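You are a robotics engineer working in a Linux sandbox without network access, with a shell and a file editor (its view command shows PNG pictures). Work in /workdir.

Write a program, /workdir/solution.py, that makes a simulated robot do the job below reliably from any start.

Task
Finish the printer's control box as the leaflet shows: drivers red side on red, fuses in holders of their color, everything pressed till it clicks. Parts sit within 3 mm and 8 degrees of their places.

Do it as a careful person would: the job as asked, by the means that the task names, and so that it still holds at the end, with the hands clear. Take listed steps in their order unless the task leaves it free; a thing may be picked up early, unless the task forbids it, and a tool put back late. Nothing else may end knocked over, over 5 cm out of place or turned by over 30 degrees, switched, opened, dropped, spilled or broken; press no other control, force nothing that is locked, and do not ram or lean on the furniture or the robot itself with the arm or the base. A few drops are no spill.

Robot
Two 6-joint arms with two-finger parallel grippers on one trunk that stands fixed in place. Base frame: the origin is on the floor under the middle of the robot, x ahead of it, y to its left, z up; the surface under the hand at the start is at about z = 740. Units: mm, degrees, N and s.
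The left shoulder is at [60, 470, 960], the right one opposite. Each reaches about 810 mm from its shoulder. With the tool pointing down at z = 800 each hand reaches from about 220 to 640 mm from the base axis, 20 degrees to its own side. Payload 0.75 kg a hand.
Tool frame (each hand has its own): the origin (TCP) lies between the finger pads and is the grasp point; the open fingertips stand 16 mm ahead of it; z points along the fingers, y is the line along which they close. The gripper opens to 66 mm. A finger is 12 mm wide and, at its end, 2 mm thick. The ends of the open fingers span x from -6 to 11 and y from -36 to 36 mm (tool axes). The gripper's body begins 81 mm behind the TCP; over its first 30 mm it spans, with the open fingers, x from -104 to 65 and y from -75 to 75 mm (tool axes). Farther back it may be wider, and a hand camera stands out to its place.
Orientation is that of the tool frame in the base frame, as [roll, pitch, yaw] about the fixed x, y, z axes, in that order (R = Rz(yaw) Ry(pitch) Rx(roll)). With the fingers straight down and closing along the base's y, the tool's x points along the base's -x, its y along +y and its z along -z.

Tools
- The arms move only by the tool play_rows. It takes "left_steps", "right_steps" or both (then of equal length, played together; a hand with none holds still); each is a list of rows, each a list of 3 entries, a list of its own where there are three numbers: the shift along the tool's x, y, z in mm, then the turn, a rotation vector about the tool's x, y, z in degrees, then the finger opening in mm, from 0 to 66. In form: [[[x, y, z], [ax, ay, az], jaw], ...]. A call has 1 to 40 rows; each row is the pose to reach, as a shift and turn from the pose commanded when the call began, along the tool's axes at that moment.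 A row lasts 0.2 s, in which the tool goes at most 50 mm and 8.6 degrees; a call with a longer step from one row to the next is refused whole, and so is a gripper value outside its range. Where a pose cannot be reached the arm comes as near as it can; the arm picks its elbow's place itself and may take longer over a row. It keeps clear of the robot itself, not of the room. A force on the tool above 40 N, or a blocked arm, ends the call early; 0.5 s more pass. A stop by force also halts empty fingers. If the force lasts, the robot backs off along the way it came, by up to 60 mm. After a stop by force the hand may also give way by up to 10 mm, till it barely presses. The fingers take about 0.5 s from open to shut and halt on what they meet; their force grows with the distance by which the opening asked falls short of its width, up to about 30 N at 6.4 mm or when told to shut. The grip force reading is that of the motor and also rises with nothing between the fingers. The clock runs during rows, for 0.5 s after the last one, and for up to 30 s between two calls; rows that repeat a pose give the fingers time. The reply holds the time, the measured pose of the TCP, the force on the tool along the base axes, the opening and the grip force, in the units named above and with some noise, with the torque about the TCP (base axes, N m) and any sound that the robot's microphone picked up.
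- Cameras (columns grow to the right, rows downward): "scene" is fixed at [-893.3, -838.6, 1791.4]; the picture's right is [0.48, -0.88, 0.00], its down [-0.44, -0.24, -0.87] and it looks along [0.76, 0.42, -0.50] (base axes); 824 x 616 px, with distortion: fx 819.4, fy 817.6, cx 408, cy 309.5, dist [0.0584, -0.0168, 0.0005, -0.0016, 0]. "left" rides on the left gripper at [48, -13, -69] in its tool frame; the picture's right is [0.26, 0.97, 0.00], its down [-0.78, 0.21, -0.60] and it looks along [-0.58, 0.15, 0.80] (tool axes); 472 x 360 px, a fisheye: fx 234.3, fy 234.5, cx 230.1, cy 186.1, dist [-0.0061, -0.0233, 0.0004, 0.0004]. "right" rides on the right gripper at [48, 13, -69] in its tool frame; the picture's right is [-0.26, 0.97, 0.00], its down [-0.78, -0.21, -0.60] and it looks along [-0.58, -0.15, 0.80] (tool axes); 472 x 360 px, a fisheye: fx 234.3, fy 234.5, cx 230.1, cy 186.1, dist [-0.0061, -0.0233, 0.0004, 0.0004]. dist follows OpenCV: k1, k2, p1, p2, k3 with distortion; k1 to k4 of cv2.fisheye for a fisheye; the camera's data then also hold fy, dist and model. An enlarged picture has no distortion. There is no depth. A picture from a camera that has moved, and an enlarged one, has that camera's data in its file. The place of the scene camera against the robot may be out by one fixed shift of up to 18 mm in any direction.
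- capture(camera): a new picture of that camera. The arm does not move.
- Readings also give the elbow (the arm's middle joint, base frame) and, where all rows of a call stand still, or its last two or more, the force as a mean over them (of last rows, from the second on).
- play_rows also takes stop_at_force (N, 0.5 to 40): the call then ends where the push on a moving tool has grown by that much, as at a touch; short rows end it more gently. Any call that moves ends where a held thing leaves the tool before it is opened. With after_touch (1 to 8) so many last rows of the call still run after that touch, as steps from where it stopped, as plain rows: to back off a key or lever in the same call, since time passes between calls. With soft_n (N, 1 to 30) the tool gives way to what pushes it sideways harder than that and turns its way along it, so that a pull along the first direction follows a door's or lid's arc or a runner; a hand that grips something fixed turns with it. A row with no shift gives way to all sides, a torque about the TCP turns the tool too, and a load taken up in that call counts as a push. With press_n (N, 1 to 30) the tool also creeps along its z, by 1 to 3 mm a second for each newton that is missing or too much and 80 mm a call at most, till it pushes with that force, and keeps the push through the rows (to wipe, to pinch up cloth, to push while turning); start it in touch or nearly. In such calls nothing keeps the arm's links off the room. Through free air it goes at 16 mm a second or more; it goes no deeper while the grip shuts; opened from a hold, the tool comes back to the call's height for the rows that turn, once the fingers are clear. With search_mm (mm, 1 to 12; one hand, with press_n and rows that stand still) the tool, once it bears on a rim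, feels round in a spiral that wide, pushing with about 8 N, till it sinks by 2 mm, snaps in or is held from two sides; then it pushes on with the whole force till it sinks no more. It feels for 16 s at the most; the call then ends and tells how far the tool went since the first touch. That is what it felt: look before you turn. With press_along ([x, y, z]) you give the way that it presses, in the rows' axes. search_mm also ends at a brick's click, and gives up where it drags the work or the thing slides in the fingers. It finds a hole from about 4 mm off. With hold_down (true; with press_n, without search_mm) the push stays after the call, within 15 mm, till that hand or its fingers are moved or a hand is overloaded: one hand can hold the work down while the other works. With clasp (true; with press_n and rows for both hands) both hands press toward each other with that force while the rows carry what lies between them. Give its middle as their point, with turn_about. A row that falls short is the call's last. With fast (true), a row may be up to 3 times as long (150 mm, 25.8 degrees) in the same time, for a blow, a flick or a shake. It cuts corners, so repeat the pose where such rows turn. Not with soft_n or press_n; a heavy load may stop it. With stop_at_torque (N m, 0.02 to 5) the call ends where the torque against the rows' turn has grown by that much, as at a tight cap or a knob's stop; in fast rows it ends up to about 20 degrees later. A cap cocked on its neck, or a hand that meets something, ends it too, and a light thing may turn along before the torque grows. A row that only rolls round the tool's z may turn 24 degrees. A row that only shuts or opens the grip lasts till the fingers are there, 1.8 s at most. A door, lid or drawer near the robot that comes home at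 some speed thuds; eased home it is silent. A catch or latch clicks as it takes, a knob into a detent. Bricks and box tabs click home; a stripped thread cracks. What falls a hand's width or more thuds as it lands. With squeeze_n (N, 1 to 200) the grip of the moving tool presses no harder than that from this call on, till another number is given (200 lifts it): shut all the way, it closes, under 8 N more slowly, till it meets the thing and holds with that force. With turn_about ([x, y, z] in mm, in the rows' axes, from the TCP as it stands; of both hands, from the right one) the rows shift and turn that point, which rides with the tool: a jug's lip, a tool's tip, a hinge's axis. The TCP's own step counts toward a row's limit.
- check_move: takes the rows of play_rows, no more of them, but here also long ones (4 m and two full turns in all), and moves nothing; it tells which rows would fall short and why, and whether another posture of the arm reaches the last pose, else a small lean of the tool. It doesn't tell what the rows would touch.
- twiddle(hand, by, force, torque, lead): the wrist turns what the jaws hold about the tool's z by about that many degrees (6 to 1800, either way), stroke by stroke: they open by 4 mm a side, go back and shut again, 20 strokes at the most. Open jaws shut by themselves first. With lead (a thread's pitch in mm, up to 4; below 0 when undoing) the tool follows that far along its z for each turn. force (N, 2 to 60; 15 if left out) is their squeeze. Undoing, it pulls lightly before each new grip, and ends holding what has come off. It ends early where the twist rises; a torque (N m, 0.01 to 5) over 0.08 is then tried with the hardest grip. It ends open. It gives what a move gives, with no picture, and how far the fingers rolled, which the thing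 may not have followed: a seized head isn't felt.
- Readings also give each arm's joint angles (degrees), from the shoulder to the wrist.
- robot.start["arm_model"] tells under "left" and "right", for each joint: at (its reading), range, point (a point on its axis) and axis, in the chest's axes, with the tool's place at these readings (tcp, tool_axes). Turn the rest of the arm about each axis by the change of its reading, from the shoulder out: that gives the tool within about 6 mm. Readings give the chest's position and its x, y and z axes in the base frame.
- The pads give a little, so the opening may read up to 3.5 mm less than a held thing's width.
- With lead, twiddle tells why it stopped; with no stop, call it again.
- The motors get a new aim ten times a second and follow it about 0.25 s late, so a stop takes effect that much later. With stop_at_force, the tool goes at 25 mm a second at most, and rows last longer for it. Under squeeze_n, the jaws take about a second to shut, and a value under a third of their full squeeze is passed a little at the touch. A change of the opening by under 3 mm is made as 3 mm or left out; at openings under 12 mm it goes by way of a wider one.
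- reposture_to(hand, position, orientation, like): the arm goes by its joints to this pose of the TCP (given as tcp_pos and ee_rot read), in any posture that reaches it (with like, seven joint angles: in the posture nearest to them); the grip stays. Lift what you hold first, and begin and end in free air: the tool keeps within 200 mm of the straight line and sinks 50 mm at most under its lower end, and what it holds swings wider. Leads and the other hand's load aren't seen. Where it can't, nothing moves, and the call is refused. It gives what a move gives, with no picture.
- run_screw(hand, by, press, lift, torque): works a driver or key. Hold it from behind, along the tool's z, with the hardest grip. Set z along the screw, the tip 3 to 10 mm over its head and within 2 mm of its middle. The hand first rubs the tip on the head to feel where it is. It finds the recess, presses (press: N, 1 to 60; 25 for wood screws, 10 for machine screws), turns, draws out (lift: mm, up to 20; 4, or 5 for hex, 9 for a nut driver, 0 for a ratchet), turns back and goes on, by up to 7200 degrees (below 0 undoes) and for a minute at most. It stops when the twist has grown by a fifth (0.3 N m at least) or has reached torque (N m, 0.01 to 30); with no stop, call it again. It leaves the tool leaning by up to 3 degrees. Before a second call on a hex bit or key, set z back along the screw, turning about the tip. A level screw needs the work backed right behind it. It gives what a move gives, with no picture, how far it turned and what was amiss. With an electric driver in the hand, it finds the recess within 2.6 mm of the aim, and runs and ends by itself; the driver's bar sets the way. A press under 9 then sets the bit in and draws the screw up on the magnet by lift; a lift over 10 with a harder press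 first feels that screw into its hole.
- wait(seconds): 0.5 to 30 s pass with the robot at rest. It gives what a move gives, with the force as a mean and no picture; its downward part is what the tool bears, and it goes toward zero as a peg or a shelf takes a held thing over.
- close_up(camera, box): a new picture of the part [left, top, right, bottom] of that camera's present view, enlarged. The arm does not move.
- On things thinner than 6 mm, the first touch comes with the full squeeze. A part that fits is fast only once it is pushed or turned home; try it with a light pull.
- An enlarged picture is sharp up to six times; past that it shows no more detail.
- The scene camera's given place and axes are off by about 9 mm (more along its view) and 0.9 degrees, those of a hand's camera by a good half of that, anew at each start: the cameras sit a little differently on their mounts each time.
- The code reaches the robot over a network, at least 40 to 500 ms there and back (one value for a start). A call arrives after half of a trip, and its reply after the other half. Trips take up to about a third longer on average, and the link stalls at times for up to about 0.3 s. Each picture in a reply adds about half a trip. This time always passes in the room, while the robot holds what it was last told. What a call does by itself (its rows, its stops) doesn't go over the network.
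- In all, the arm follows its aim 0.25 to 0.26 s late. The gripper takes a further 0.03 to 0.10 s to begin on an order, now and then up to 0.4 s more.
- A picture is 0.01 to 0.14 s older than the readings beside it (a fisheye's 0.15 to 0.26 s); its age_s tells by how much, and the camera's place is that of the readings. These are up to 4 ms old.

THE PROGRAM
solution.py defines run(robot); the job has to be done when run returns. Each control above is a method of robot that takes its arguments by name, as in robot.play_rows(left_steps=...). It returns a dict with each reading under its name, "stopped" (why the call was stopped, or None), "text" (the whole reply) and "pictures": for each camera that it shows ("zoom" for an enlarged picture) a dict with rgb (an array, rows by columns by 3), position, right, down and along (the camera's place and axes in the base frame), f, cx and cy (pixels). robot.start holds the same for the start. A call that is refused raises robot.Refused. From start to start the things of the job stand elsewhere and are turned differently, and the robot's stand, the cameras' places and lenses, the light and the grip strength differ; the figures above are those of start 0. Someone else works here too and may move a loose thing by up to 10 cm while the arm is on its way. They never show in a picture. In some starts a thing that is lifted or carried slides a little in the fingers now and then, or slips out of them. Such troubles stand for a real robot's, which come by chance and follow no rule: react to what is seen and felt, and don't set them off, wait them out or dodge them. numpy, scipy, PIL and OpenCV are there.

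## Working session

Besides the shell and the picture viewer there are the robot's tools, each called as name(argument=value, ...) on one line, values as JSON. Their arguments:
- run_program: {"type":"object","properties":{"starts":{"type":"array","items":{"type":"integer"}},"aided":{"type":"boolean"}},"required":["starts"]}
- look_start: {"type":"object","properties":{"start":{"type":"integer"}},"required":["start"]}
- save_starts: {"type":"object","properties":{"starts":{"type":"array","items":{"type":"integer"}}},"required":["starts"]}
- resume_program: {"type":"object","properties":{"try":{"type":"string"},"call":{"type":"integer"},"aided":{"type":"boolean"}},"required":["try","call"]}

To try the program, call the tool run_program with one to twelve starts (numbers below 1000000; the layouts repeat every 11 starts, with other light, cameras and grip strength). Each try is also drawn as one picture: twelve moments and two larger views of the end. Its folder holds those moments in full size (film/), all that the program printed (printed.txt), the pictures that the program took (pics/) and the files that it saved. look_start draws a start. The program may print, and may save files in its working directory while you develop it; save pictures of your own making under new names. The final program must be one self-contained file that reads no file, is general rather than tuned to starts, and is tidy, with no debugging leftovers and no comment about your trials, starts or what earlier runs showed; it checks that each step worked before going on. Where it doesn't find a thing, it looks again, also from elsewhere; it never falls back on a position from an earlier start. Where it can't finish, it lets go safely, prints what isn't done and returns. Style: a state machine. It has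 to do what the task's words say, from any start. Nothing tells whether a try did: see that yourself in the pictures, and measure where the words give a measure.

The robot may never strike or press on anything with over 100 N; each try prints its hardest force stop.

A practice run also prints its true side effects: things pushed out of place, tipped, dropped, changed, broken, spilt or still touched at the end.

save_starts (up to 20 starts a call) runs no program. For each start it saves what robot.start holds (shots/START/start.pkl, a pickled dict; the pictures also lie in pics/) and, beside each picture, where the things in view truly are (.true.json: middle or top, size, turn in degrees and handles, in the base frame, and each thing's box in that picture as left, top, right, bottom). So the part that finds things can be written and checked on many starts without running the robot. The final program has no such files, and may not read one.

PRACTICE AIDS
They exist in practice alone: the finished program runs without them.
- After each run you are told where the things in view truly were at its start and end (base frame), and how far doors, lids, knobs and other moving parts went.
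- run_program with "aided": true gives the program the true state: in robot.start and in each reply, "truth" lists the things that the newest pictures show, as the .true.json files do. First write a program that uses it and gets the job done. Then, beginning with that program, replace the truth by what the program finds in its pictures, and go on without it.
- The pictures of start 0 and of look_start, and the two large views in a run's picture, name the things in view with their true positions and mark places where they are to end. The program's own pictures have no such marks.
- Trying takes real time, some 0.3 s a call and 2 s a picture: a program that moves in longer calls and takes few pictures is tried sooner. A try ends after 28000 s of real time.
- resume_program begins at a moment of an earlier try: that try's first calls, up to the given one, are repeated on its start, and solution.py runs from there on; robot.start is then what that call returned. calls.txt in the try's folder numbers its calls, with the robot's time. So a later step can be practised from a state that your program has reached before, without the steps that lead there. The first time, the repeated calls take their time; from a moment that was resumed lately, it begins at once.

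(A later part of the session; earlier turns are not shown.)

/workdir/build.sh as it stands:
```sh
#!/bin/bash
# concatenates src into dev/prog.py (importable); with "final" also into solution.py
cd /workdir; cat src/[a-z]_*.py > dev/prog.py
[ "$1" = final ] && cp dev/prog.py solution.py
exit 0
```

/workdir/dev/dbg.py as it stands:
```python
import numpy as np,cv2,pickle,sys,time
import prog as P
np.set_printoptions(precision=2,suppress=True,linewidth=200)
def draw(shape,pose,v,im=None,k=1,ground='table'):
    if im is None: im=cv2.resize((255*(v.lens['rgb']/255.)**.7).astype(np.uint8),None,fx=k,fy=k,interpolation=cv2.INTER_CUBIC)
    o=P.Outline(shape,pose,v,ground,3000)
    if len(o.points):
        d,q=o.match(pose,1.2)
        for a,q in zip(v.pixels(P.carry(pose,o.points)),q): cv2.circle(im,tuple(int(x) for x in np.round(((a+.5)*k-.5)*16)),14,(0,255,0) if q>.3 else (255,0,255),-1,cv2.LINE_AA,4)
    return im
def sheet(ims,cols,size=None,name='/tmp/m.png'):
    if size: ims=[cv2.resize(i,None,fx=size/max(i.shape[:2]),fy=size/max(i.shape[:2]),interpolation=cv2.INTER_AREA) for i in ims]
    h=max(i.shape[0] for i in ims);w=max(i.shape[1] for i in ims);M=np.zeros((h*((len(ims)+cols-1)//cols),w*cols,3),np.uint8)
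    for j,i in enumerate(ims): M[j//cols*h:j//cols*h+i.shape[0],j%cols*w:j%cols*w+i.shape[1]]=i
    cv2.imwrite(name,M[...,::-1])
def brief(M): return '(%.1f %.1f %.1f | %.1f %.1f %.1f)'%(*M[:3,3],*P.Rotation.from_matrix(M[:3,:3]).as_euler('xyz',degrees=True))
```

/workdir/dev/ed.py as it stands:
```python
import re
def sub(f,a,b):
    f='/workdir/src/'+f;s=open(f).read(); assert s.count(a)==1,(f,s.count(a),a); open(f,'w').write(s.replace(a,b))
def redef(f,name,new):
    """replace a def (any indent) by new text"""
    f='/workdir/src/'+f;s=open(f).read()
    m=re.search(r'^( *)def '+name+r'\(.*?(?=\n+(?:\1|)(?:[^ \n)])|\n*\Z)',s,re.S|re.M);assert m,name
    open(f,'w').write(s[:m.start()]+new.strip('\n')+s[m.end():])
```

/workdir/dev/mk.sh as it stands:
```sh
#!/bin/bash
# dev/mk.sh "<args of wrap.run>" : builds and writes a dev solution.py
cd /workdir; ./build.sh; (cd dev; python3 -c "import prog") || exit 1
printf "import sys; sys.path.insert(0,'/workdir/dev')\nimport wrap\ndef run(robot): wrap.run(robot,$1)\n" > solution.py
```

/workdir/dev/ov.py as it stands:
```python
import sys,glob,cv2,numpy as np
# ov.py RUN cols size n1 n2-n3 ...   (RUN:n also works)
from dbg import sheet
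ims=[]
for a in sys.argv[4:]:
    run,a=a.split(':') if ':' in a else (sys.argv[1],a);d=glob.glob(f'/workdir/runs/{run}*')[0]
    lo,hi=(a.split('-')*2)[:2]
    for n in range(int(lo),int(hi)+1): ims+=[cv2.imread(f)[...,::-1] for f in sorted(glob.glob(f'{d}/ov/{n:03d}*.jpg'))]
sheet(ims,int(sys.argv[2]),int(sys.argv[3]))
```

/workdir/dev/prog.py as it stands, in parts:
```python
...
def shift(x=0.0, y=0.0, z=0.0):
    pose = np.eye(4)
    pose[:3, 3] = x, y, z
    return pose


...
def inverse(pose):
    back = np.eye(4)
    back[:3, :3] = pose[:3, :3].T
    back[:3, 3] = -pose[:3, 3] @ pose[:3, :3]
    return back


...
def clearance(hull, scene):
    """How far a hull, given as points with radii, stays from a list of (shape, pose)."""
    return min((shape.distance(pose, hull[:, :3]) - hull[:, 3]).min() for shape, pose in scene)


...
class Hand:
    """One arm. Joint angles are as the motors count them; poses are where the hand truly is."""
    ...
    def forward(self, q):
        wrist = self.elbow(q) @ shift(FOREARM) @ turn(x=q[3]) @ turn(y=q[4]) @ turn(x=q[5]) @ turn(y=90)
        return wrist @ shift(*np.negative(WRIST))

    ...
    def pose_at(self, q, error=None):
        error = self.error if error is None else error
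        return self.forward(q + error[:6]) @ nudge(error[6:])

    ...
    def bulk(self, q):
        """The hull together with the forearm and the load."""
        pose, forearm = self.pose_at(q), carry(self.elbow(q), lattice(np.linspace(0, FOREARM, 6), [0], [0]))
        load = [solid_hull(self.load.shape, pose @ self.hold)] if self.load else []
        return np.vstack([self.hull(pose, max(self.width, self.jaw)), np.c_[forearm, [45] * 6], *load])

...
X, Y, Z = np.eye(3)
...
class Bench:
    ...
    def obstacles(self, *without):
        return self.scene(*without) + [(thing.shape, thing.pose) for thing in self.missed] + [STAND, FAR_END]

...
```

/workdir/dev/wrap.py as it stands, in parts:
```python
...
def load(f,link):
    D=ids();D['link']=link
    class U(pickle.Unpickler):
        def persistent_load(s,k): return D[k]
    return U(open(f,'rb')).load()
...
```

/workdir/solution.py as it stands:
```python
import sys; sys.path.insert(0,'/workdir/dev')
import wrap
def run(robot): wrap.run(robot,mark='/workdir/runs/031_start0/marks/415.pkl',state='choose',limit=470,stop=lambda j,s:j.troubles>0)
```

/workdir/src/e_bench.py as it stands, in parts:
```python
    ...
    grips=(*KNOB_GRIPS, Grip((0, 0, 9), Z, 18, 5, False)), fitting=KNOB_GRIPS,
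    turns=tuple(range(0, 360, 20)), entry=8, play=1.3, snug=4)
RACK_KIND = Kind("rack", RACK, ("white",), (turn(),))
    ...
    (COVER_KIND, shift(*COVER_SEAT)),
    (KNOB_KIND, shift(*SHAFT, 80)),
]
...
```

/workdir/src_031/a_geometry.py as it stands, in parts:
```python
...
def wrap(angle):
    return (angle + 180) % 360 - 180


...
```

View /workdir/runs/035_start0/film.png

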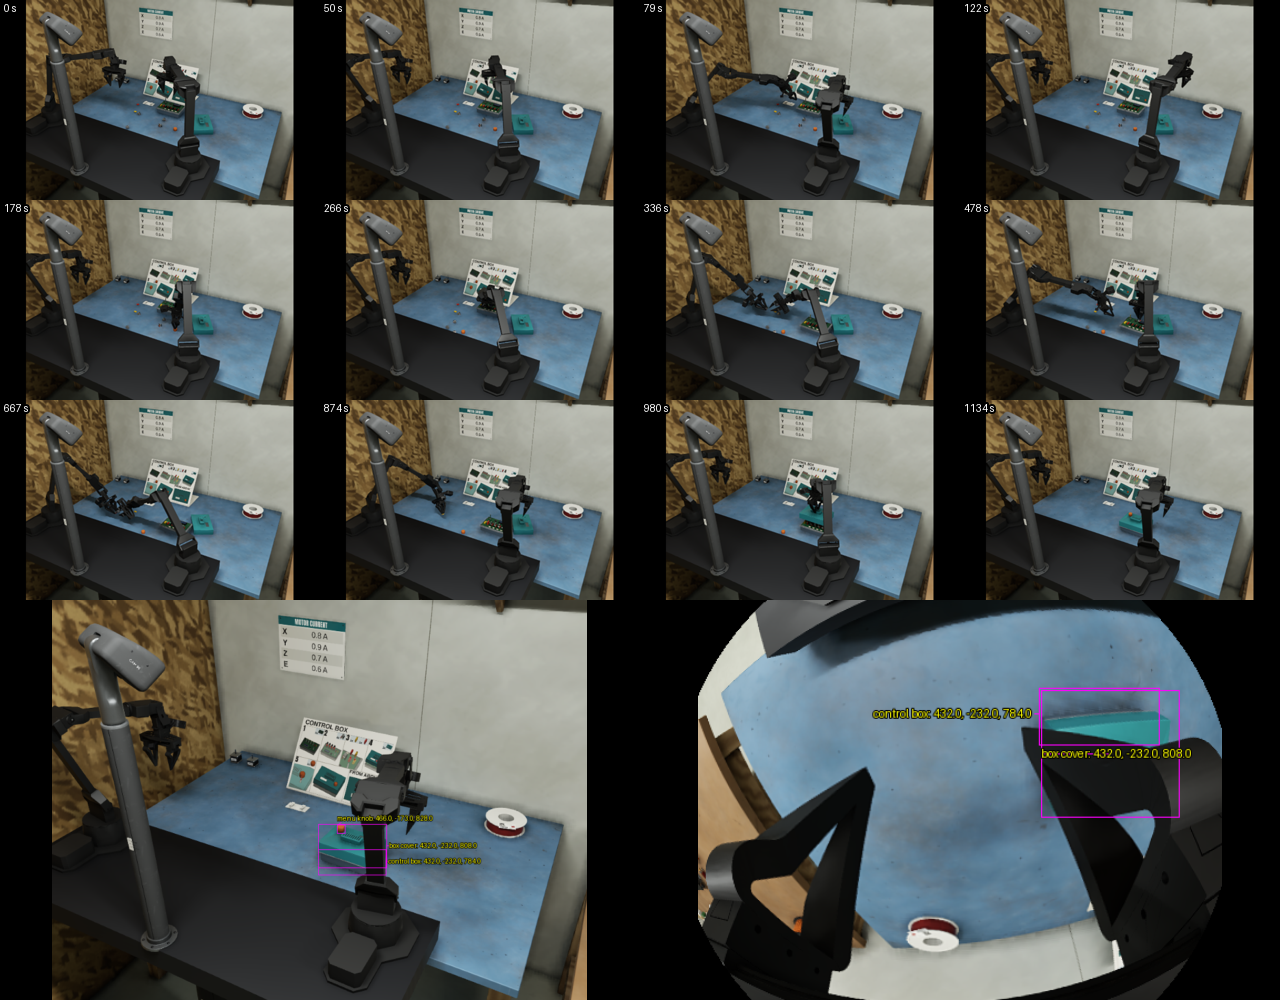

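```bash
cd /workdir; cd dev; python3 - <<'E'
from ed import *
sub('e_bench.py','entry=8, play=1.3, snug=4)','entry=9, play=1.3, snug=2.5)')
sub('e_bench.py','shift(*SHAFT, 80)','shift(*SHAFT, COVER_TOP + 1)')
E
cd ..; dev/mk.sh "limit=750"; cat > dev/sum.sh <<'E'
#!/bin/bash
# dev/sum.sh RUN : one line per start: states' milestones and troubles
for d in /workdir/runs/$1_start*; do echo "== $(basename $d): $(grep -E "heard (pop|[^s])|^!!|^RELEASE|^END|Error" $d/log.txt | cut -c1-90 | sed 's/ t[0-9]* real.*//; s/ {.*//; s/^ *//; s/RELEASE c/R/; s/the //g' | tr '\n' ';')"; done
E
chmod +x dev/sum.sh
```

```text
(no output)
```

run_program(starts=[33,34,35,36,37,38,39,40,41,42,43])

```text
start 33: the program ran to its end; ended at 1153 s after 463 calls; force stops 0; side effects: none; picture: runs/036_start33/film.png
truly, at the start (base frame, mm): control box middle [620.0, -102.0, 784.0], turned 90.0 degrees; stepper driver middle [300.0, 68.0, 747.0], turned -118.0 degrees; stepper driver middle [480.0, 91.0, 747.0], turned 145.0 degrees; stepper driver middle [496.0, -108.0, 747.0], turned 156.0 degrees; stepper driver middle [422.0, -118.0, 747.0], turned -45.0 degrees; red fuse middle [593.0, 170.0, 743.0], turned -141.0 degrees; yellow fuse middle [495.0, 133.0, 743.0], turned -180.0 degrees; box cover middle [550.0, -367.0, 768.0], turned 28.0 degrees; menu knob middle [428.0, -229.0, 749.0], turned -43.0 degrees; fuse rack middle [647.0, 105.0, 746.0], turned -90.0 degrees
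truly, at the end (base frame, mm): control box middle [420.0, -196.0, 784.0], turned 86.0 degrees; stepper driver middle [396.0, -229.0, 800.0], turned 87.0 degrees; stepper driver middle [394.0, -257.0, 800.0], turned 87.0 degrees; red fuse middle [401.0, -147.0, 798.0], turned 89.0 degrees; yellow fuse middle [402.0, -126.0, 799.0], turned 89.0 degrees; box cover middle [420.0, -196.0, 808.0], turned 86.0 degrees; menu knob middle [454.0, -138.0, 828.0], turned 35.0 degrees
c204 pick: the driver is not where it was
end c463 left 0 real 2466

start 34: the program ran to its end; ended at 1228 s after 468 calls; force stops 0; side effects: none; picture: runs/036_start34/film.png
truly, at the start (base frame, mm): control box middle [394.0, -30.0, 784.0], turned 90.0 degrees; stepper driver middle [464.0, 196.0, 747.0], turned -76.0 degrees; stepper driver middle [473.0, 131.0, 747.0], turned 112.0 degrees; stepper driver middle [674.0, 122.0, 747.0], turned 80.0 degrees; stepper driver middle [533.0, -23.0, 747.0], turned -67.0 degrees; red fuse middle [533.0, -72.0, 743.0], turned -3.0 degrees; yellow fuse middle [295.0, 82.0, 743.0], turned -165.0 degrees; box cover middle [557.0, -237.0, 768.0], turned -174.0 degrees; menu knob middle [536.0, 97.0, 749.0], turned 33.0 degrees; fuse rack middle [647.0, 205.0, 746.0], turned -90.0 degrees
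truly, at the end (base frame, mm): control box middle [328.0, -111.0, 784.0], turned 92.0 degrees; stepper driver middle [308.0, -147.0, 800.0], turned 92.0 degrees; stepper driver middle [309.0, -174.0, 800.0], turned 93.0 degrees; stepper driver middle [306.0, -91.0, 800.0], turned 92.0 degrees; stepper driver middle [307.0, -119.0, 800.0], turned 92.0 degrees; red fuse middle [304.0, -65.0, 798.0], turned 91.0 degrees; box cover middle [328.0, -111.0, 808.0], turned 93.0 degrees; menu knob middle [357.0, -49.0, 828.0], turned 17.0 degrees
end c468 left 0 real 2425

start 35: the program ran to its end; ended at 1224 s after 471 calls; force stops 0; side effects: none; picture: runs/036_start35/film.png
truly, at the start (base frame, mm): control box middle [547.0, 0.0, 784.0], turned -90.0 degrees; stepper driver middle [581.0, -128.0, 747.0], turned 20.0 degrees; stepper driver middle [310.0, 141.0, 747.0], turned -142.0 degrees; stepper driver middle [361.0, 56.0, 747.0], turned -167.0 degrees; stepper driver middle [622.0, 125.0, 747.0], turned 121.0 degrees; red fuse middle [613.0, 271.0, 743.0], turned -52.0 degrees; yellow fuse middle [478.0, 201.0, 743.0], turned 172.0 degrees; box cover middle [546.0, -393.0, 768.0], turned -96.0 degrees; menu knob middle [345.0, 0.0, 749.0], turned 99.0 degrees
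truly, at the end (base frame, mm): control box middle [421.0, -164.0, 784.0], turned -101.0 degrees; stepper driver middle [439.0, -189.0, 800.0], turned -101.0 degrees; stepper driver middle [449.0, -134.0, 800.0], turned -101.0 degrees; stepper driver middle [455.0, -106.0, 800.0], turned -101.0 degrees; stepper driver middle [444.0, -161.0, 800.0], turned -101.0 degrees; red fuse middle [434.0, -214.0, 798.0], turned 80.0 degrees; yellow fuse middle [430.0, -236.0, 798.0], turned -99.0 degrees; box cover middle [421.0, -164.0, 808.0], turned -100.0 degrees; menu knob middle [380.0, -218.0, 828.0], turned 79.0 degrees
c57 pick: the driver is not where it was
end c471 left 0 real 2456

start 36: the program ran to its end; ended at 1196 s after 496 calls; force stops 0; side effects: none; picture: runs/036_start36/film.png
truly, at the start (base frame, mm): control box middle [531.0, -99.0, 784.0], turned 75.0 degrees; stepper driver middle [401.0, 172.0, 747.0], turned -53.0 degrees; stepper driver middle [379.0, -76.0, 747.0], turned -139.0 degrees; stepper driver middle [336.0, 53.0, 747.0], turned 111.0 degrees; stepper driver middle [417.0, 50.0, 747.0], turned 153.0 degrees; red fuse middle [580.0, -232.0, 743.0], turned 111.0 degrees; yellow fuse middle [421.0, 105.0, 743.0], turned 110.0 degrees; box cover middle [530.0, -371.0, 768.0], turned -25.0 degrees; menu knob middle [371.0, -156.0, 749.0], turned 95.0 degrees; fuse rack middle [647.0, 105.0, 746.0], turned -90.0 degrees
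truly, at the end (base frame, mm): control box middle [368.0, -143.0, 784.0], turned 84.0 degrees; stepper driver middle [339.0, -204.0, 800.0], turned 84.0 degrees; stepper driver middle [348.0, -120.0, 800.0], turned 83.0 degrees; stepper driver middle [342.0, -176.0, 800.0], turned 83.0 degrees; stepper driver middle [345.0, -148.0, 800.0], turned 84.0 degrees; yellow fuse middle [353.0, -72.0, 798.0], turned -97.0 degrees; box cover middle [368.0, -143.0, 808.0], turned 84.0 degrees; menu knob middle [405.0, -87.0, 828.0], turned 130.0 degrees
end c496 left 0 real 2560

start 37: the program ran to its end; ended at 1408 s after 556 calls; force stops 0; side effects: none; picture: runs/036_start37/film.png
truly, at the start (base frame, mm): control box middle [555.0, -6.0, 784.0], turned -7.0 degrees; stepper driver middle [585.0, 391.0, 747.0], turned 8.0 degrees; stepper driver middle [470.0, 272.0, 747.0], turned 56.0 degrees; stepper driver middle [392.0, 126.0, 747.0], turned -59.0 degrees; stepper driver middle [453.0, 120.0, 747.0], turned 126.0 degrees; red fuse middle [492.0, 318.0, 743.0], turned -119.0 degrees; yellow fuse middle [581.0, 220.0, 743.0], turned 45.0 degrees; box cover middle [553.0, -211.0, 768.0], turned -102.0 degrees; menu knob middle [408.0, -92.0, 749.0], turned 123.0 degrees
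truly, at the end (base frame, mm): control box middle [385.0, -163.0, 784.0], turned -13.0 degrees; stepper driver middle [328.0, -127.0, 800.0], turned -14.0 degrees; stepper driver middle [410.0, -146.0, 800.0], turned -12.0 degrees; stepper driver middle [383.0, -140.0, 800.0], turned -13.0 degrees; stepper driver middle [356.0, -133.0, 800.0], turned -14.0 degrees; red fuse middle [347.0, -295.0, 743.0], turned 79.0 degrees; yellow fuse middle [427.0, -144.0, 795.0], turned -5.0 degrees; box cover middle [530.0, -325.0, 768.0], turned -176.0 degrees; menu knob middle [364.0, -318.0, 749.0], turned 148.0 degrees
c399 align: the right hand stopped: stopped in row 4 (right hand): the held thing left the tool; the commanded pose is now the measured one
c417 pick: the yellow fuse is not where it was
c484 Not found: yellow fuse.
c497 pick: the yellow fuse is not where it was
c513 pick: the yellow fuse is not where it was
c522 plan: no way to get at the yellow fuse
c528 plan: no way to get at the yellow fuse
c534 plan: no way to get at the yellow fuse
c540 plan: no way to get at the yellow fuse
c546 plan: no way to get at the yellow fuse
c552 plan: no way to get at the yellow fuse
end c556 left 3 real 2846

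start 38: the program ran to its end; ended at 1976 s after 750 calls; force stops 0; side effects: none; picture: runs/036_start38/film.png
truly, at the start (base frame, mm): control box middle [477.0, 75.0, 784.0], turned -99.0 degrees; stepper driver middle [628.0, 420.0, 747.0], turned 148.0 degrees; stepper driver middle [588.0, 377.0, 747.0], turned 83.0 degrees; stepper driver middle [388.0, 380.0, 747.0], turned -20.0 degrees; stepper driver middle [612.0, 127.0, 747.0], turned 103.0 degrees; red fuse middle [631.0, 56.0, 743.0], turned 109.0 degrees; yellow fuse middle [617.0, 258.0, 743.0], turned -94.0 degrees; box cover middle [525.0, -169.0, 768.0], turned -77.0 degrees; menu knob middle [280.0, -40.0, 749.0], turned -115.0 degrees; fuse rack middle [647.0, 305.0, 746.0], turned -90.0 degrees
truly, at the end (base frame, mm): control box middle [392.0, 149.0, 784.0], turned -100.0 degrees; stepper driver middle [410.0, 125.0, 800.0], turned -99.0 degrees; stepper driver middle [419.0, 180.0, 800.0], turned -100.0 degrees; stepper driver middle [424.0, 208.0, 800.0], turned -100.0 degrees; stepper driver middle [415.0, 153.0, 800.0], turned -100.0 degrees; red fuse middle [405.0, 99.0, 798.0], turned 81.0 degrees; yellow fuse middle [401.0, 78.0, 798.0], turned 81.0 degrees; box cover middle [338.0, -66.0, 768.0], turned 148.0 degrees; fuse rack middle [648.0, 305.0, 746.0], turned -89.0 degrees
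c235 pick: the left hand closed to 0.0 mm, not 20.4 mm
c242 pick: the driver is not where it was
c294 align: the left hand stopped: stopped in row 10 (left hand): the held thing left the tool; the commanded pose is now the measured one
c342 plan: no way to get at the driver
c580 pick: the left hand closed to 11.9 mm, not 19.2 mm
end c750 left 2 real 3695

start 39: the program ran to its end; ended at 1184 s after 466 calls; force stops 0; side effects: none; picture: runs/036_start39/film.png
truly, at the start (base frame, mm): control box middle [391.0, -71.0, 784.0], turned -35.0 degrees; stepper driver middle [512.0, 93.0, 747.0], turned 105.0 degrees; stepper driver middle [464.0, 201.0, 747.0], turned 63.0 degrees; stepper driver middle [551.0, 108.0, 747.0], turned -177.0 degrees; stepper driver middle [554.0, 177.0, 747.0], turned -151.0 degrees; yellow fuse middle [465.0, 77.0, 743.0], turned -103.0 degrees; box cover middle [647.0, -108.0, 768.0], turned 99.0 degrees; menu knob middle [448.0, -246.0, 749.0], turned 59.0 degrees; fuse rack middle [647.0, 205.0, 746.0], turned -90.0 degrees
truly, at the end (base frame, mm): control box middle [391.0, -71.0, 784.0], turned -35.0 degrees; stepper driver middle [398.0, -49.0, 800.0], turned -35.0 degrees; stepper driver middle [352.0, -18.0, 800.0], turned -35.0 degrees; stepper driver middle [421.0, -65.0, 800.0], turned -36.0 degrees; stepper driver middle [375.0, -34.0, 800.0], turned -35.0 degrees; red fuse middle [442.0, -81.0, 798.0], turned 144.0 degrees; yellow fuse middle [460.0, -93.0, 798.0], turned -37.0 degrees; box cover middle [647.0, -108.0, 768.0], turned 99.0 degrees; menu knob middle [448.0, -246.0, 749.0], turned 59.0 degrees
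c317 pick: the yellow fuse is not where it was
c376 plan: no way to get at the cover
c385 plan: no way to get at the cover
c392 plan: no way to get at the cover
c399 plan: no way to get at the cover
c406 plan: no way to get at the cover
c413 plan: no way to get at the cover
c420 plan: no way to get at the cover
c427 plan: no way to get at the cover
c434 plan: no way to get at the cover
c441 plan: no way to get at the cover
c448 plan: no way to get at the cover
c455 plan: no way to get at the cover
c462 plan: no way to get at the cover
end c466 left 2 real 2230

start 40: the program ran to its end; ended at 2199 s after 864 calls; force stops 0; side effects: cb driver3 on the floor; picture: runs/036_start40/film.png
truly, at the start (base frame, mm): control box middle [596.0, 125.0, 784.0], turned 160.0 degrees; stepper driver middle [524.0, -7.0, 747.0], turned -109.0 degrees; stepper driver middle [401.0, 171.0, 747.0], turned -122.0 degrees; stepper driver middle [524.0, 338.0, 747.0], turned 165.0 degrees; stepper driver middle [627.0, 328.0, 747.0], turned -164.0 degrees; red fuse middle [670.0, 422.0, 743.0], turned 114.0 degrees; yellow fuse middle [564.0, 290.0, 743.0], turned -96.0 degrees; box cover middle [599.0, -141.0, 768.0], turned 4.0 degrees; menu knob middle [472.0, -71.0, 749.0], turned 0.0 degrees
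truly, at the end (base frame, mm): control box middle [449.0, 224.0, 784.0], turned 159.0 degrees; stepper driver middle [474.0, 191.0, 800.0], turned 159.0 degrees; stepper driver middle [500.0, 181.0, 800.0], turned 158.0 degrees; stepper driver middle [448.0, 201.0, 800.0], turned 159.0 degrees; red fuse middle [670.0, 422.0, 743.0], turned 114.0 degrees; yellow fuse middle [564.0, 290.0, 743.0], turned -96.0 degrees; box cover middle [599.0, -141.0, 768.0], turned 4.0 degrees; menu knob middle [472.0, -71.0, 749.0], turned 0.0 degrees
c313 hand_over: the right hand stopped: stopped in row 40 (right hand): the held thing left the tool; the commanded pose is now the measured one
c443 Not found: driver.
c467 plan: no way to get at the driver
c595 Not found: driver.
c611 plan: no way to get at the driver
c741 Not found: driver.
c864 Not found: driver.
end c864 left 5 real 4182

start 41: the program ran to its end; ended at 1621 s after 599 calls; force stops 0; side effects: none; picture: runs/036_start41/film.png
truly, at the start (base frame, mm): control box middle [538.0, 22.0, 784.0], turned 7.0 degrees; stepper driver middle [444.0, 215.0, 747.0], turned 54.0 degrees; stepper driver middle [531.0, 205.0, 747.0], turned 87.0 degrees; stepper driver middle [344.0, 87.0, 747.0], turned -130.0 degrees; stepper driver middle [544.0, 155.0, 747.0], turned -30.0 degrees; red fuse middle [637.0, 197.0, 743.0], turned -52.0 degrees; yellow fuse middle [493.0, 140.0, 743.0], turned 21.0 degrees; box cover middle [510.0, -222.0, 768.0], turned -103.0 degrees; menu knob middle [326.0, -43.0, 749.0], turned -67.0 degrees; fuse rack middle [647.0, 305.0, 746.0], turned -90.0 degrees
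truly, at the end (base frame, mm): control box middle [385.0, -149.0, 784.0], turned 5.0 degrees; stepper driver middle [404.0, -126.0, 800.0], turned 3.0 degrees; stepper driver middle [376.0, -128.0, 800.0], turned 5.0 degrees; stepper driver middle [348.0, -130.0, 800.0], turned 4.0 degrees; stepper driver middle [320.0, -132.0, 800.0], turned 4.0 degrees; red fuse middle [430.0, -123.0, 798.0], turned -178.0 degrees; yellow fuse middle [452.0, -122.0, 798.0], turned -178.0 degrees; box cover middle [385.0, -149.0, 808.0], turned 4.0 degrees; menu knob middle [447.0, -175.0, 828.0], turned -111.0 degrees; fuse rack middle [647.0, 305.0, 746.0], turned -90.0 degrees
c339 pick: the red fuse can't be gripped as it lies
c566 press: the knob did not click
end c599 left 0 real 3130

start 42: the program ran to its end; ended at 1304 s after 462 calls; force stops 1, the hardest at 40 N; side effects: none; picture: runs/036_start42/film.png
truly, at the start (base frame, mm): control box middle [568.0, -65.0, 784.0], turned -53.0 degrees; stepper driver middle [554.0, 107.0, 747.0], turned -141.0 degrees; stepper driver middle [312.0, 98.0, 747.0], turned -93.0 degrees; stepper driver middle [538.0, 211.0, 747.0], turned 18.0 degrees; stepper driver middle [615.0, 234.0, 747.0], turned -65.0 degrees; red fuse middle [426.0, 42.0, 743.0], turned 123.0 degrees; yellow fuse middle [479.0, 143.0, 743.0], turned -136.0 degrees; box cover middle [581.0, -317.0, 768.0], turned -106.0 degrees; menu knob middle [403.0, -240.0, 749.0], turned 122.0 degrees
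truly, at the end (base frame, mm): control box middle [409.0, -83.0, 784.0], turned -53.0 degrees; stepper driver middle [439.0, -86.0, 800.0], turned -53.0 degrees; stepper driver middle [388.0, -19.0, 800.0], turned -52.0 degrees; stepper driver middle [405.0, -42.0, 800.0], turned -53.0 degrees; stepper driver middle [422.0, -64.0, 800.0], turned -53.0 degrees; red fuse middle [455.0, -107.0, 798.0], turned -54.0 degrees; yellow fuse middle [468.0, -125.0, 798.0], turned 124.0 degrees; box cover middle [409.0, -83.0, 808.0], turned -53.0 degrees; menu knob middle [421.0, -149.0, 828.0], turned 91.0 degrees
c213 hand_over: the driver can't be handed over as it is held
c218 hand_over: the driver can't be handed over as it is held
c281 pick: the left hand stopped: stopped in row 1 (left hand): the force on the tool passed its limit at 40 N (the readings are from after the stop); the commanded pose is now the measured one
end c462 left 0 real 2565

start 43: the program ran to its end; ended at 1246 s after 504 calls; force stops 0; side effects: none; picture: runs/036_start43/film.png
truly, at the start (base frame, mm): control box middle [631.0, -68.0, 784.0], turned 17.0 degrees; stepper driver middle [329.0, -42.0, 747.0], turned -98.0 degrees; stepper driver middle [325.0, -95.0, 747.0], turned -15.0 degrees; stepper driver middle [483.0, 88.0, 747.0], turned 104.0 degrees; stepper driver middle [533.0, 131.0, 747.0], turned 84.0 degrees; red fuse middle [510.0, 172.0, 743.0], turned -149.0 degrees; yellow fuse middle [419.0, 162.0, 743.0], turned -81.0 degrees; box cover middle [540.0, -425.0, 768.0], turned -154.0 degrees; menu knob middle [496.0, -257.0, 749.0], turned -147.0 degrees; fuse rack middle [647.0, 105.0, 746.0], turned -90.0 degrees
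truly, at the end (base frame, mm): control box middle [442.0, -212.0, 784.0], turned 15.0 degrees; stepper driver middle [403.0, -200.0, 800.0], turned 15.0 degrees; stepper driver middle [457.0, -185.0, 800.0], turned 15.0 degrees; stepper driver middle [376.0, -207.0, 800.0], turned 15.0 degrees; stepper driver middle [430.0, -193.0, 800.0], turned 15.0 degrees; red fuse middle [482.0, -179.0, 798.0], turned 16.0 degrees; yellow fuse middle [503.0, -173.0, 798.0], turned 17.0 degrees; box cover middle [577.0, -349.0, 768.0], turned -157.0 degrees; menu knob middle [340.0, -363.0, 749.0], turned -133.0 degrees
c177 release: the driver stands 1.4 mm above its seat
c458 pick: no free way for the right hand
c462 pick: no free way for the right hand
c466 pick: no free way for the right hand
c470 pick: no free way for the right hand
c473 pick: no free way for the right hand
c476 pick: no free way for the right hand
c480 pick: no free way for the right hand
c483 pick: no free way for the right hand
c486 pick: no free way for the right hand
c490 pick: no free way for the right hand
c493 pick: no free way for the right hand
c496 pick: no free way for the right hand
c499 pick: no free way for the right hand
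end c504 left 2 real 2439
```

```bash
cd /workdir; dev/sum.sh 036
```

```text
== 036_start33: R148;R197;!! pick: driver is not where it was;R245;R298;R346;R398;R430;R457;END c463 real 2466;
== 036_start34: R118;R157;R199;R259;R324;R375;R406;R462;END c468 real 2425;
== 036_start35: !! pick: driver is not where it was;R122;R163;R213;R285;R333;R384;R423;R465;END c471 real 2456;
== 036_start36: R160;R206;R251;R295;R364;R413;R462;R490;END c496 real 2560;
== 036_start37: R159;R200;R242;R293;R357;!! align: right hand stopped: stopped in row 4 (right hand): held thing left t;c406 heard pop;!! pick: yellow fuse is not where it was;!! Not found: yellow fuse.;!! pick: yellow fuse is not where it was;!! pick: yellow fuse is not where it was;!! plan: no way to get at yellow fuse;!! plan: no way to get at yellow fuse;!! plan: no way to get at yellow fuse;!! plan: no way to get at yellow fuse;!! plan: no way to get at yellow fuse;!! plan: no way to get at yellow fuse;END c556 real 2846;
== 036_start38: R161;R223;!! pick: left hand closed to 0.0 mm, not 20.4 mm;!! pick: driver is not where it was;!! align: left hand stopped: stopped in row 10 (left hand): held thing left to;R338;!! plan: no way to get at driver;R481;R569;!! pick: left hand closed to 11.9 mm, not 19.2 mm;R696;END c750 real 3695;
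== 036_start39: R102;R155;R197;R242;R310;!! pick: yellow fuse is not where it was;R372;!! plan: no way to get at cover;!! plan: no way to get at cover;!! plan: no way to get at cover;!! plan: no way to get at cover;!! plan: no way to get at cover;!! plan: no way to get at cover;!! plan: no way to get at cover;!! plan: no way to get at cover;!! plan: no way to get at cover;!! plan: no way to get at cover;!! plan: no way to get at cover;!! plan: no way to get at cover;!! plan: no way to get at cover;END c466 real 2230;
== 036_start40: R159;R213;R282;!! hand_over: right hand stopped: stopped in row 40 (right hand): held thing left ;c314 heard thud;!! Not found: driver.;!! plan: no way to get at driver;!! Not found: driver.;!! plan: no way to get at driver;!! Not found: driver.;!! Not found: driver.;END c864 real 4182;
== 036_start41: R170;R230;R271;R332;!! pick: red fuse can't be gripped as it lies;R429;R477;R510;!! press: knob did not click;R593;END c599 real 3130;
== 036_start42: R115;R156;R200;!! hand_over: driver can't be handed over as it is held;!! hand_over: driver can't be handed over as it is held;R267;!! pick: left hand stopped: stopped in row 1 (left hand): force on tool passed;R332;R390;R427;R456;END c462 real 2565;
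== 036_start43: R124;R173;c175 heard pop;!! release: driver stands 1.4 mm above its seat;R205;R255;R309;R387;R453;!! pick: no free way for right hand;!! pick: no free way for right hand;!! pick: no free way for right hand;!! pick: no free way for right hand;!! pick: no free way for right hand;!! pick: no free way for right hand;!! pick: no free way for right hand;!! pick: no free way for right hand;!! pick: no free way for right hand;!! pick: no free way for right hand;!! pick: no free way for right hand;!! pick: no free way for right hand;!! pick: no free way for right hand;END c504 real 2439;
```

```bash
cd /workdir; cp -r src src_036; awk '/ALIGN c38/{p=1} p' runs/036_start37/log.txt | grep -v "glide\|sight_part\| push" | cut -c1-150 | head -60
```

```text
ALIGN c387 t975 real2050
   line_up c388 right miss [ 0.8  0.3 -0.  -0.2  0.3  0.1]
   #151 c390 fit FUSEy 0.58 (463.6 -135.9 815.0 | 0.1 -1.5 174.6)
   measure_seating c390 [ 1.4  2.7 18.4 -0.2 -1.5 -0.5] F [2.5 1.1 1.7] hold (4.2 1.0 11.7 | -178.0 2.6 90.8)
   line_up c392 right miss [-0.3  0.5  1.5 -0.3  0.   0.2]
   #154 c394 fit FUSEy 0.56 (464.7 -133.0 804.8 | 0.1 -0.3 174.8)
   measure_seating c394 [ 0.4 -0.1  8.5 -0.1 -0.3 -0.4] F [-0.2 -1.1  1.3] hold (4.2 0.9 11.7 | -178.2 2.7 91.0)
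   #157 c397 fit FUSEy 0.60 (464.9 -133.0 802.9 | 0.3 1.5 174.8)
   measure_seating c397 [ 0.3 -0.4  6.4  0.1  1.4 -0.5] F [-0.3 -1.3  4.4] hold (4.2 0.5 11.7 | -178.0 0.9 91.0)
   c399 stopped stopped in row 4 (right hand): the held thing left the tool; the commanded pose is now the measured one
!! align: the right hand stopped: stopped in row 4 (right hand): the held thing left the tool; the commanded pose is now the measured one
RECOVER c399 t1004 real2141
CHOOSE c404 t1011 real2158
SEARCH c404 t1011 real2158
   c406 heard pop
   #158 c407 inspect BOX+ 0.32 (395.4 -157.5 740.3 | -0.0 0.2 -6.5)
   #159 c407 inspect BOX+ 0.74 (393.5 -158.4 740.1 | -0.1 0.3 -10.9)
   #160 c407 inspect BOX+ 0.74 (393.5 -158.4 740.1 | -0.0 0.4 -10.9)
   #161 c408 examine FUSEy 0.40 (498.7 -138.6 749.6 | 90.6 0.2 0.4)
   #162 c413 inspect BOX+ 0.69 (393.0 -160.0 739.7 | 0.2 0.2 -10.8)
   #163 c414 examine FUSEy 0.55 (509.9 -188.0 742.9 | 35.0 -87.3 148.4)
CHOOSE c414 t1038 real2216
PLAN c414 t1038 real2216
   plan right move yellow fuse (513.5 -187.8 741.6 | -178.4 -8.0 -176.8) tilt 8 skew 0 w 18.4 32.4 slide None
PICK c414 t1038 real2217
   #164 c417 inspect FUSEy -0.30 (519.3 -176.8 744.2 | 35.7 -87.3 148.0)
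   #165 c417 inspect FUSEy -0.26 (506.6 -178.1 750.0 | 89.1 0.1 -96.3)
!! pick: the yellow fuse is not where it was
RECOVER c417 t1055 real2247
CHOOSE c421 t1064 real2257
SEARCH c421 t1064 real2257
   #166 c425 inspect BOX+ 0.77 (391.2 -159.1 740.3 | -0.1 0.2 -11.4)
   #167 c426 examine FUSEy 0.10 (497.3 -135.1 741.7 | 8.8 -87.7 -9.7)
   #168 c431 inspect BOX+ 0.70 (390.9 -160.6 740.1 | 0.2 0.3 -11.4)
   #169 c432 examine FUSEy 0.40 (508.3 -189.9 752.1 | -178.2 -3.4 -13.3)
!! Not found: yellow fuse.
CHOOSE c484 t1213 real2501
SEARCH c484 t1213 real2501
   #170 c489 inspect BOX+ 0.75 (391.6 -158.8 740.1 | 0.2 0.3 -11.4)
   #171 c490 examine FUSEy 0.16 (498.4 -144.7 741.9 | -3.9 -87.8 -7.7)
   #172 c494 examine FUSEy 0.46 (511.5 -206.5 743.1 | -150.7 -86.5 153.4)
CHOOSE c494 t1239 real2547
PLAN c494 t1239 real2547
   plan right move yellow fuse (506.7 -206.8 741.4 | -178.2 -16.0 -177.8) tilt 16 skew 0 w 18.4 32.4 slide None
PICK c494 t1239 real2547
   #173 c497 inspect FUSEy -0.30 (521.5 -195.4 742.7 | -150.5 -86.5 153.1)
   #174 c497 inspect FUSEy -0.25 (517.7 -199.5 749.6 | 89.9 -0.0 -179.9)
!! pick: the yellow fuse is not where it was
RECOVER c497 t1253 real2564
CHOOSE c501 t1259 real2572
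SEARCH c501 t1259 real2572
   #175 c505 inspect BOX+ 0.75 (391.3 -159.2 740.1 | 0.3 0.4 -11.4)
   #176 c506 examine FUSEy 0.25 (497.8 -147.2 752.3 | -178.3 1.7 -180.0)
   #177 c510 examine FUSEy 0.51 (519.5 -190.4 742.1 | -93.6 -85.7 96.0)
CHOOSE c510 t1279 real2613
PLAN c510 t1279 real2613
   plan right move yellow fuse (515.1 -190.8 740.3 | -175.6 -8.0 -178.2) tilt 9 skew 0 w 18.4 32.4 slide None
PICK c510 t1279 real2613
   #178 c513 inspect FUSEy -0.30 (523.2 -179.3 741.7 | -92.9 -85.7 95.3)
   #179 c513 inspect FUSEy -0.26 (506.8 -180.2 749.3 | 90.5 -0.1 -107.9)
```

```bash
cd /workdir; awk '/RELEASE c357/{p=1} /ALIGN c387/{p=0} p' runs/036_start37/log.txt | cut -c1-130; cd dev; python3 ov.py 036_start37 4 400 157 159 161 162 163 166 167
```

```text
RELEASE c357 t892 real1886
   #141 c361 sight_part BOX+ 0.71 (394.6 -149.2 740.7 | -0.2 0.0 -4.8)
   #142 c361 sight_part BOX+ 0.61 (393.3 -148.3 742.3 | -0.0 0.5 -5.1)
   #143 c361 fit FUSEr 0.71 (443.2 -131.5 796.0 | 0.8 -0.3 175.1)
   measure_seating c361 [ 0.1  0.5 -0.2  0.6 -0.3 -0.1] F [ 1.1  0.2 -3.4] hold (-0.9 0.1 1.9 | -179.9 -1.3 90.8)
CHOOSE c361 t896 real1900
PLAN c361 t896 real1900
   plan left pass yellow fuse (580.7 223.7 738.9 | -179.7 0.0 -134.2) tilt 0 skew 0 w 18.4 32.4 slide None
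PICK c361 t896 real1900
   #144 c364 inspect FUSEy 0.82 (582.9 227.6 743.1 | -21.5 -88.8 67.5)
   line_up c368 left miss [-1.1 -3.  -4.6  0.4 -0.  -0.1]
   glide miss [-0.3  1.5 -1.5] dq [ 1 -7 12  1 -6  0]
   glide miss [-0.2  1.4 -0.4] dq [ 0 -3  4  1  0  0]
   close_on c371 left miss [-0.2  0.5 -0.6 -0.2  0.1 -0. ] w 17.3 F [-8.8  4.7  4.7]
   #145 c373 measure_hold FUSEy 0.79 (573.3 232.7 762.1 | 52.4 -87.3 -6.3)
   measure_hold (-3.9 0.3 -1.7 | -178.3 89.2 -178.4) w 17.3
HAND_OVER c373 t932 real1955
   #146 c376 hand_over FUSEy 0.72 (351.7 177.1 798.5 | -3.2 -38.7 63.3)
   line_up c377 right miss [-0.5 -0.3  0.3  0.2  0.   0. ]
   glide miss [-0.5  4.4 -3.5] dq [ 0 -3 -3 -1  4  2]
   glide miss [-0.1  4.4 -1.7] dq [ 0  1 -8 -1  4  1]
   close_on c380 right miss [ 0.3  3.7 -0.5 -0.4 -0.1 -0.3] w 4.8 F [-3.7 -8.3  5.3]
   #147 c383 measure_hold FUSEy 0.65 (350.4 186.9 789.4 | -0.7 -40.8 63.1)
   measure_hold (3.8 0.6 13.0 | -177.9 1.8 90.6) w 4.8
OFFER c383 t956 real2005
   #148 c387 inspect BOX+ 0.61 (393.2 -150.3 741.0 | 0.1 0.5 -5.1)
```

View /tmp/m.png

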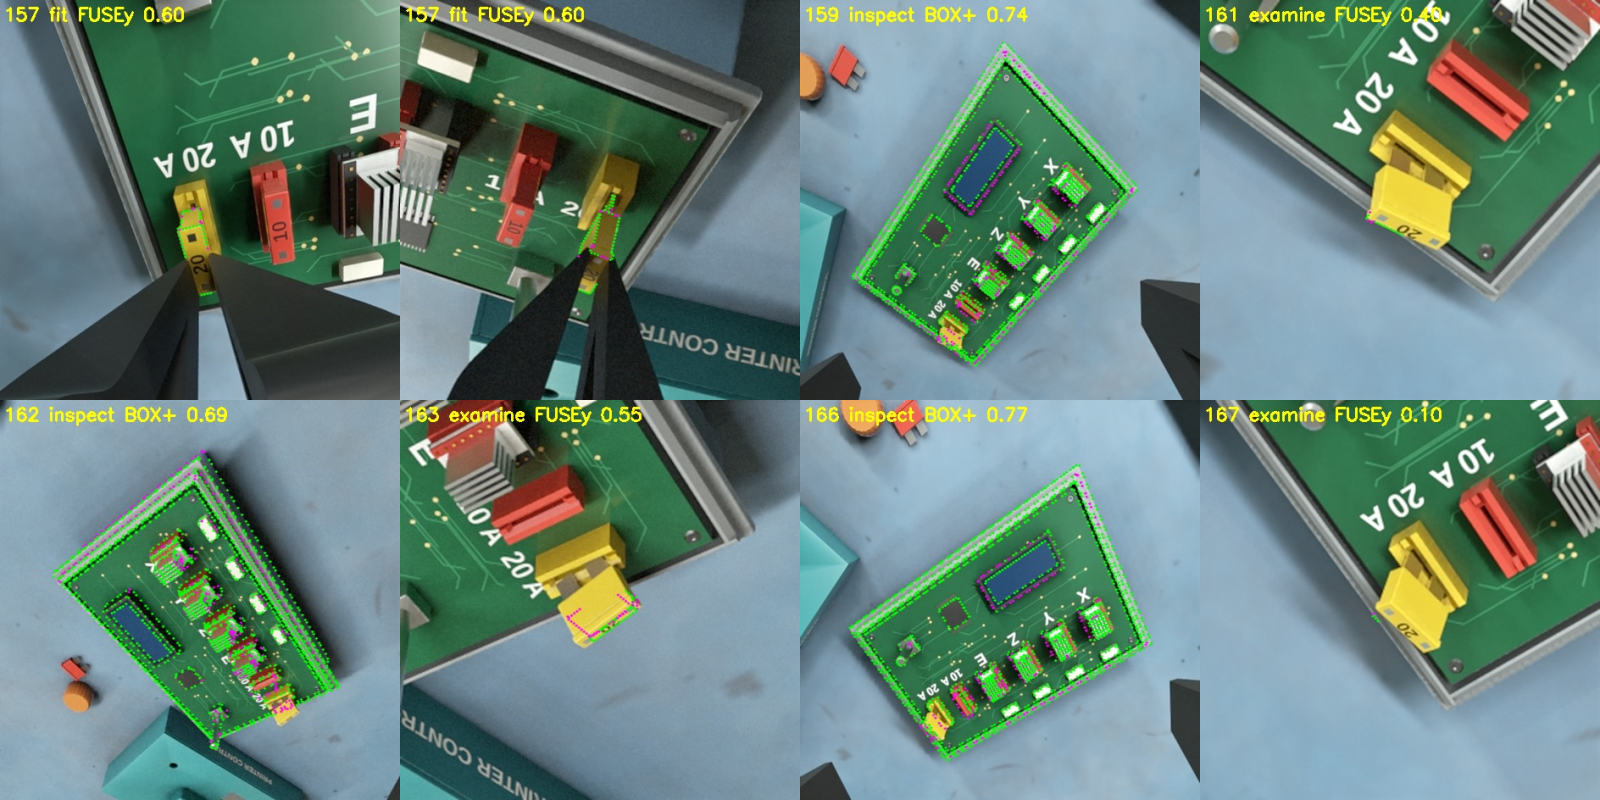

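```bash
cd /workdir/dev; cat > fake.py <<'E'
"""offline: load a mark with a kinematic-only link"""
import wrap,prog as P,numpy as np,dbg
from dbg import brief
class Stop(Exception): pass
class Fake:
    def __init__(s): s.sounds=[];s.moves=[]
    def call(s,n,**a):
        if n in('close_up','capture'): raise Stop
        return dict(stopped=None,text='')
def mark(run,n):
    L=Fake();job,st,k,L.latest=wrap.load('/workdir/runs/%s/marks/%d.pkl'%(run,n),L)
    def play(h,path,jaw=None,rest=0):
        h.jaw=h.jaw if jaw is None else jaw
        L.moves.append((h,h.angles,list(path)))
        if len(path):
            h.aim=path[-1];X=h.forward(h.aim)@P.inverse(P.TIP)
            L.latest[h.side+'_tcp_pos']=X[:3,3];L.latest[h.side+'_ee_rot']=P.Rotation.from_matrix(X[:3,:3]).as_euler('xyz',degrees=True)
        if not h.load: L.latest[h.side+'_grip_width']=h.jaw
    P.Hand.play=play
    return job,st,L
wrap.log=lambda *a:None
E
python3 - <<'E'
from fake import *
for n in (399,404):
  job,st,L=mark('036_start37',n)
  for h in job.hands: print(n,h.side,brief(h.pose),h.width,h.jaw,h.aim-h.angles)
try: getattr(job,st)()
except Stop: pass
for h,q0,path in L.moves:
    print(h.side,len(path))
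    for q in [q0]+path[:7]: print('  ',brief(h.pose_at(q)),'%.0f'%P.clearance(h.bulk(q),job.bench.obstacles()))
E
sed -n 397,407p ../runs/036_start37/calls.txt
```

```text
399 left (448.7 47.9 930.4 | -178.6 40.6 92.2) 65.9 66.0 [-0.1 -0.6 -0.8 -0.1 -0.1 -0.1]
399 right (448.1 -121.4 807.1 | 180.0 1.8 -94.2) 0.0 0.0 [0. 0. 0. 0. 0. 0.]
404 left (447.2 49.2 923.3 | -177.9 40.0 92.6) 65.9 66.0 [ 0.  -0.5 -0.4 -0.1  0.  -0. ]
404 right (441.6 -132.6 830.6 | 177.9 -0.1 -94.7) 12.3 13.0 [ 0.3 -0.8 -0.1  0.1  0.4  0. ]
left 17
   (447.2 49.2 923.3 | -177.9 40.0 92.6) 129
   (446.8 49.1 948.4 | -177.8 40.0 92.6) 145
   (447.2 49.2 973.3 | -177.9 40.0 92.6) 162
   (432.1 78.3 974.7 | -172.9 35.8 99.4) 183
   (418.0 107.3 977.2 | -169.2 31.4 105.5) 184
   (404.8 136.4 980.6 | -166.7 26.9 111.1) 177
   (392.6 165.3 984.8 | -165.2 22.4 116.6) 172
   (381.3 194.1 989.7 | -164.6 18.1 122.0) 168
right 10
   (441.6 -132.6 830.6 | 177.9 -0.1 -94.7) 19
   (441.6 -132.6 855.6 | 177.9 -0.1 -94.7) 44
   (428.8 -139.9 882.9 | 177.3 -1.3 -99.9) 48
   (417.0 -146.3 910.1 | 177.2 -2.2 -105.2) 51
   (406.2 -151.9 937.3 | 177.4 -2.9 -110.5) 50
   (396.2 -156.8 964.5 | 177.9 -3.3 -115.8) 70
   (387.1 -160.9 991.5 | 178.5 -3.3 -121.1) 96
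   (378.7 -164.2 1018.5 | 179.1 -3.0 -126.4) 123
397 995.5 s close_up
398 1001.8 s play_rows
399 1003.7 s play_rows
400 1005.3 s wait
401 1006.2 s reposture_to
402 1008.0 s play_rows
403 1010.2 s play_rows
404 1011.0 s reposture_to
405 1017.1 s play_rows
406 1020.3 s play_rows
407 1020.5 s close_up
```

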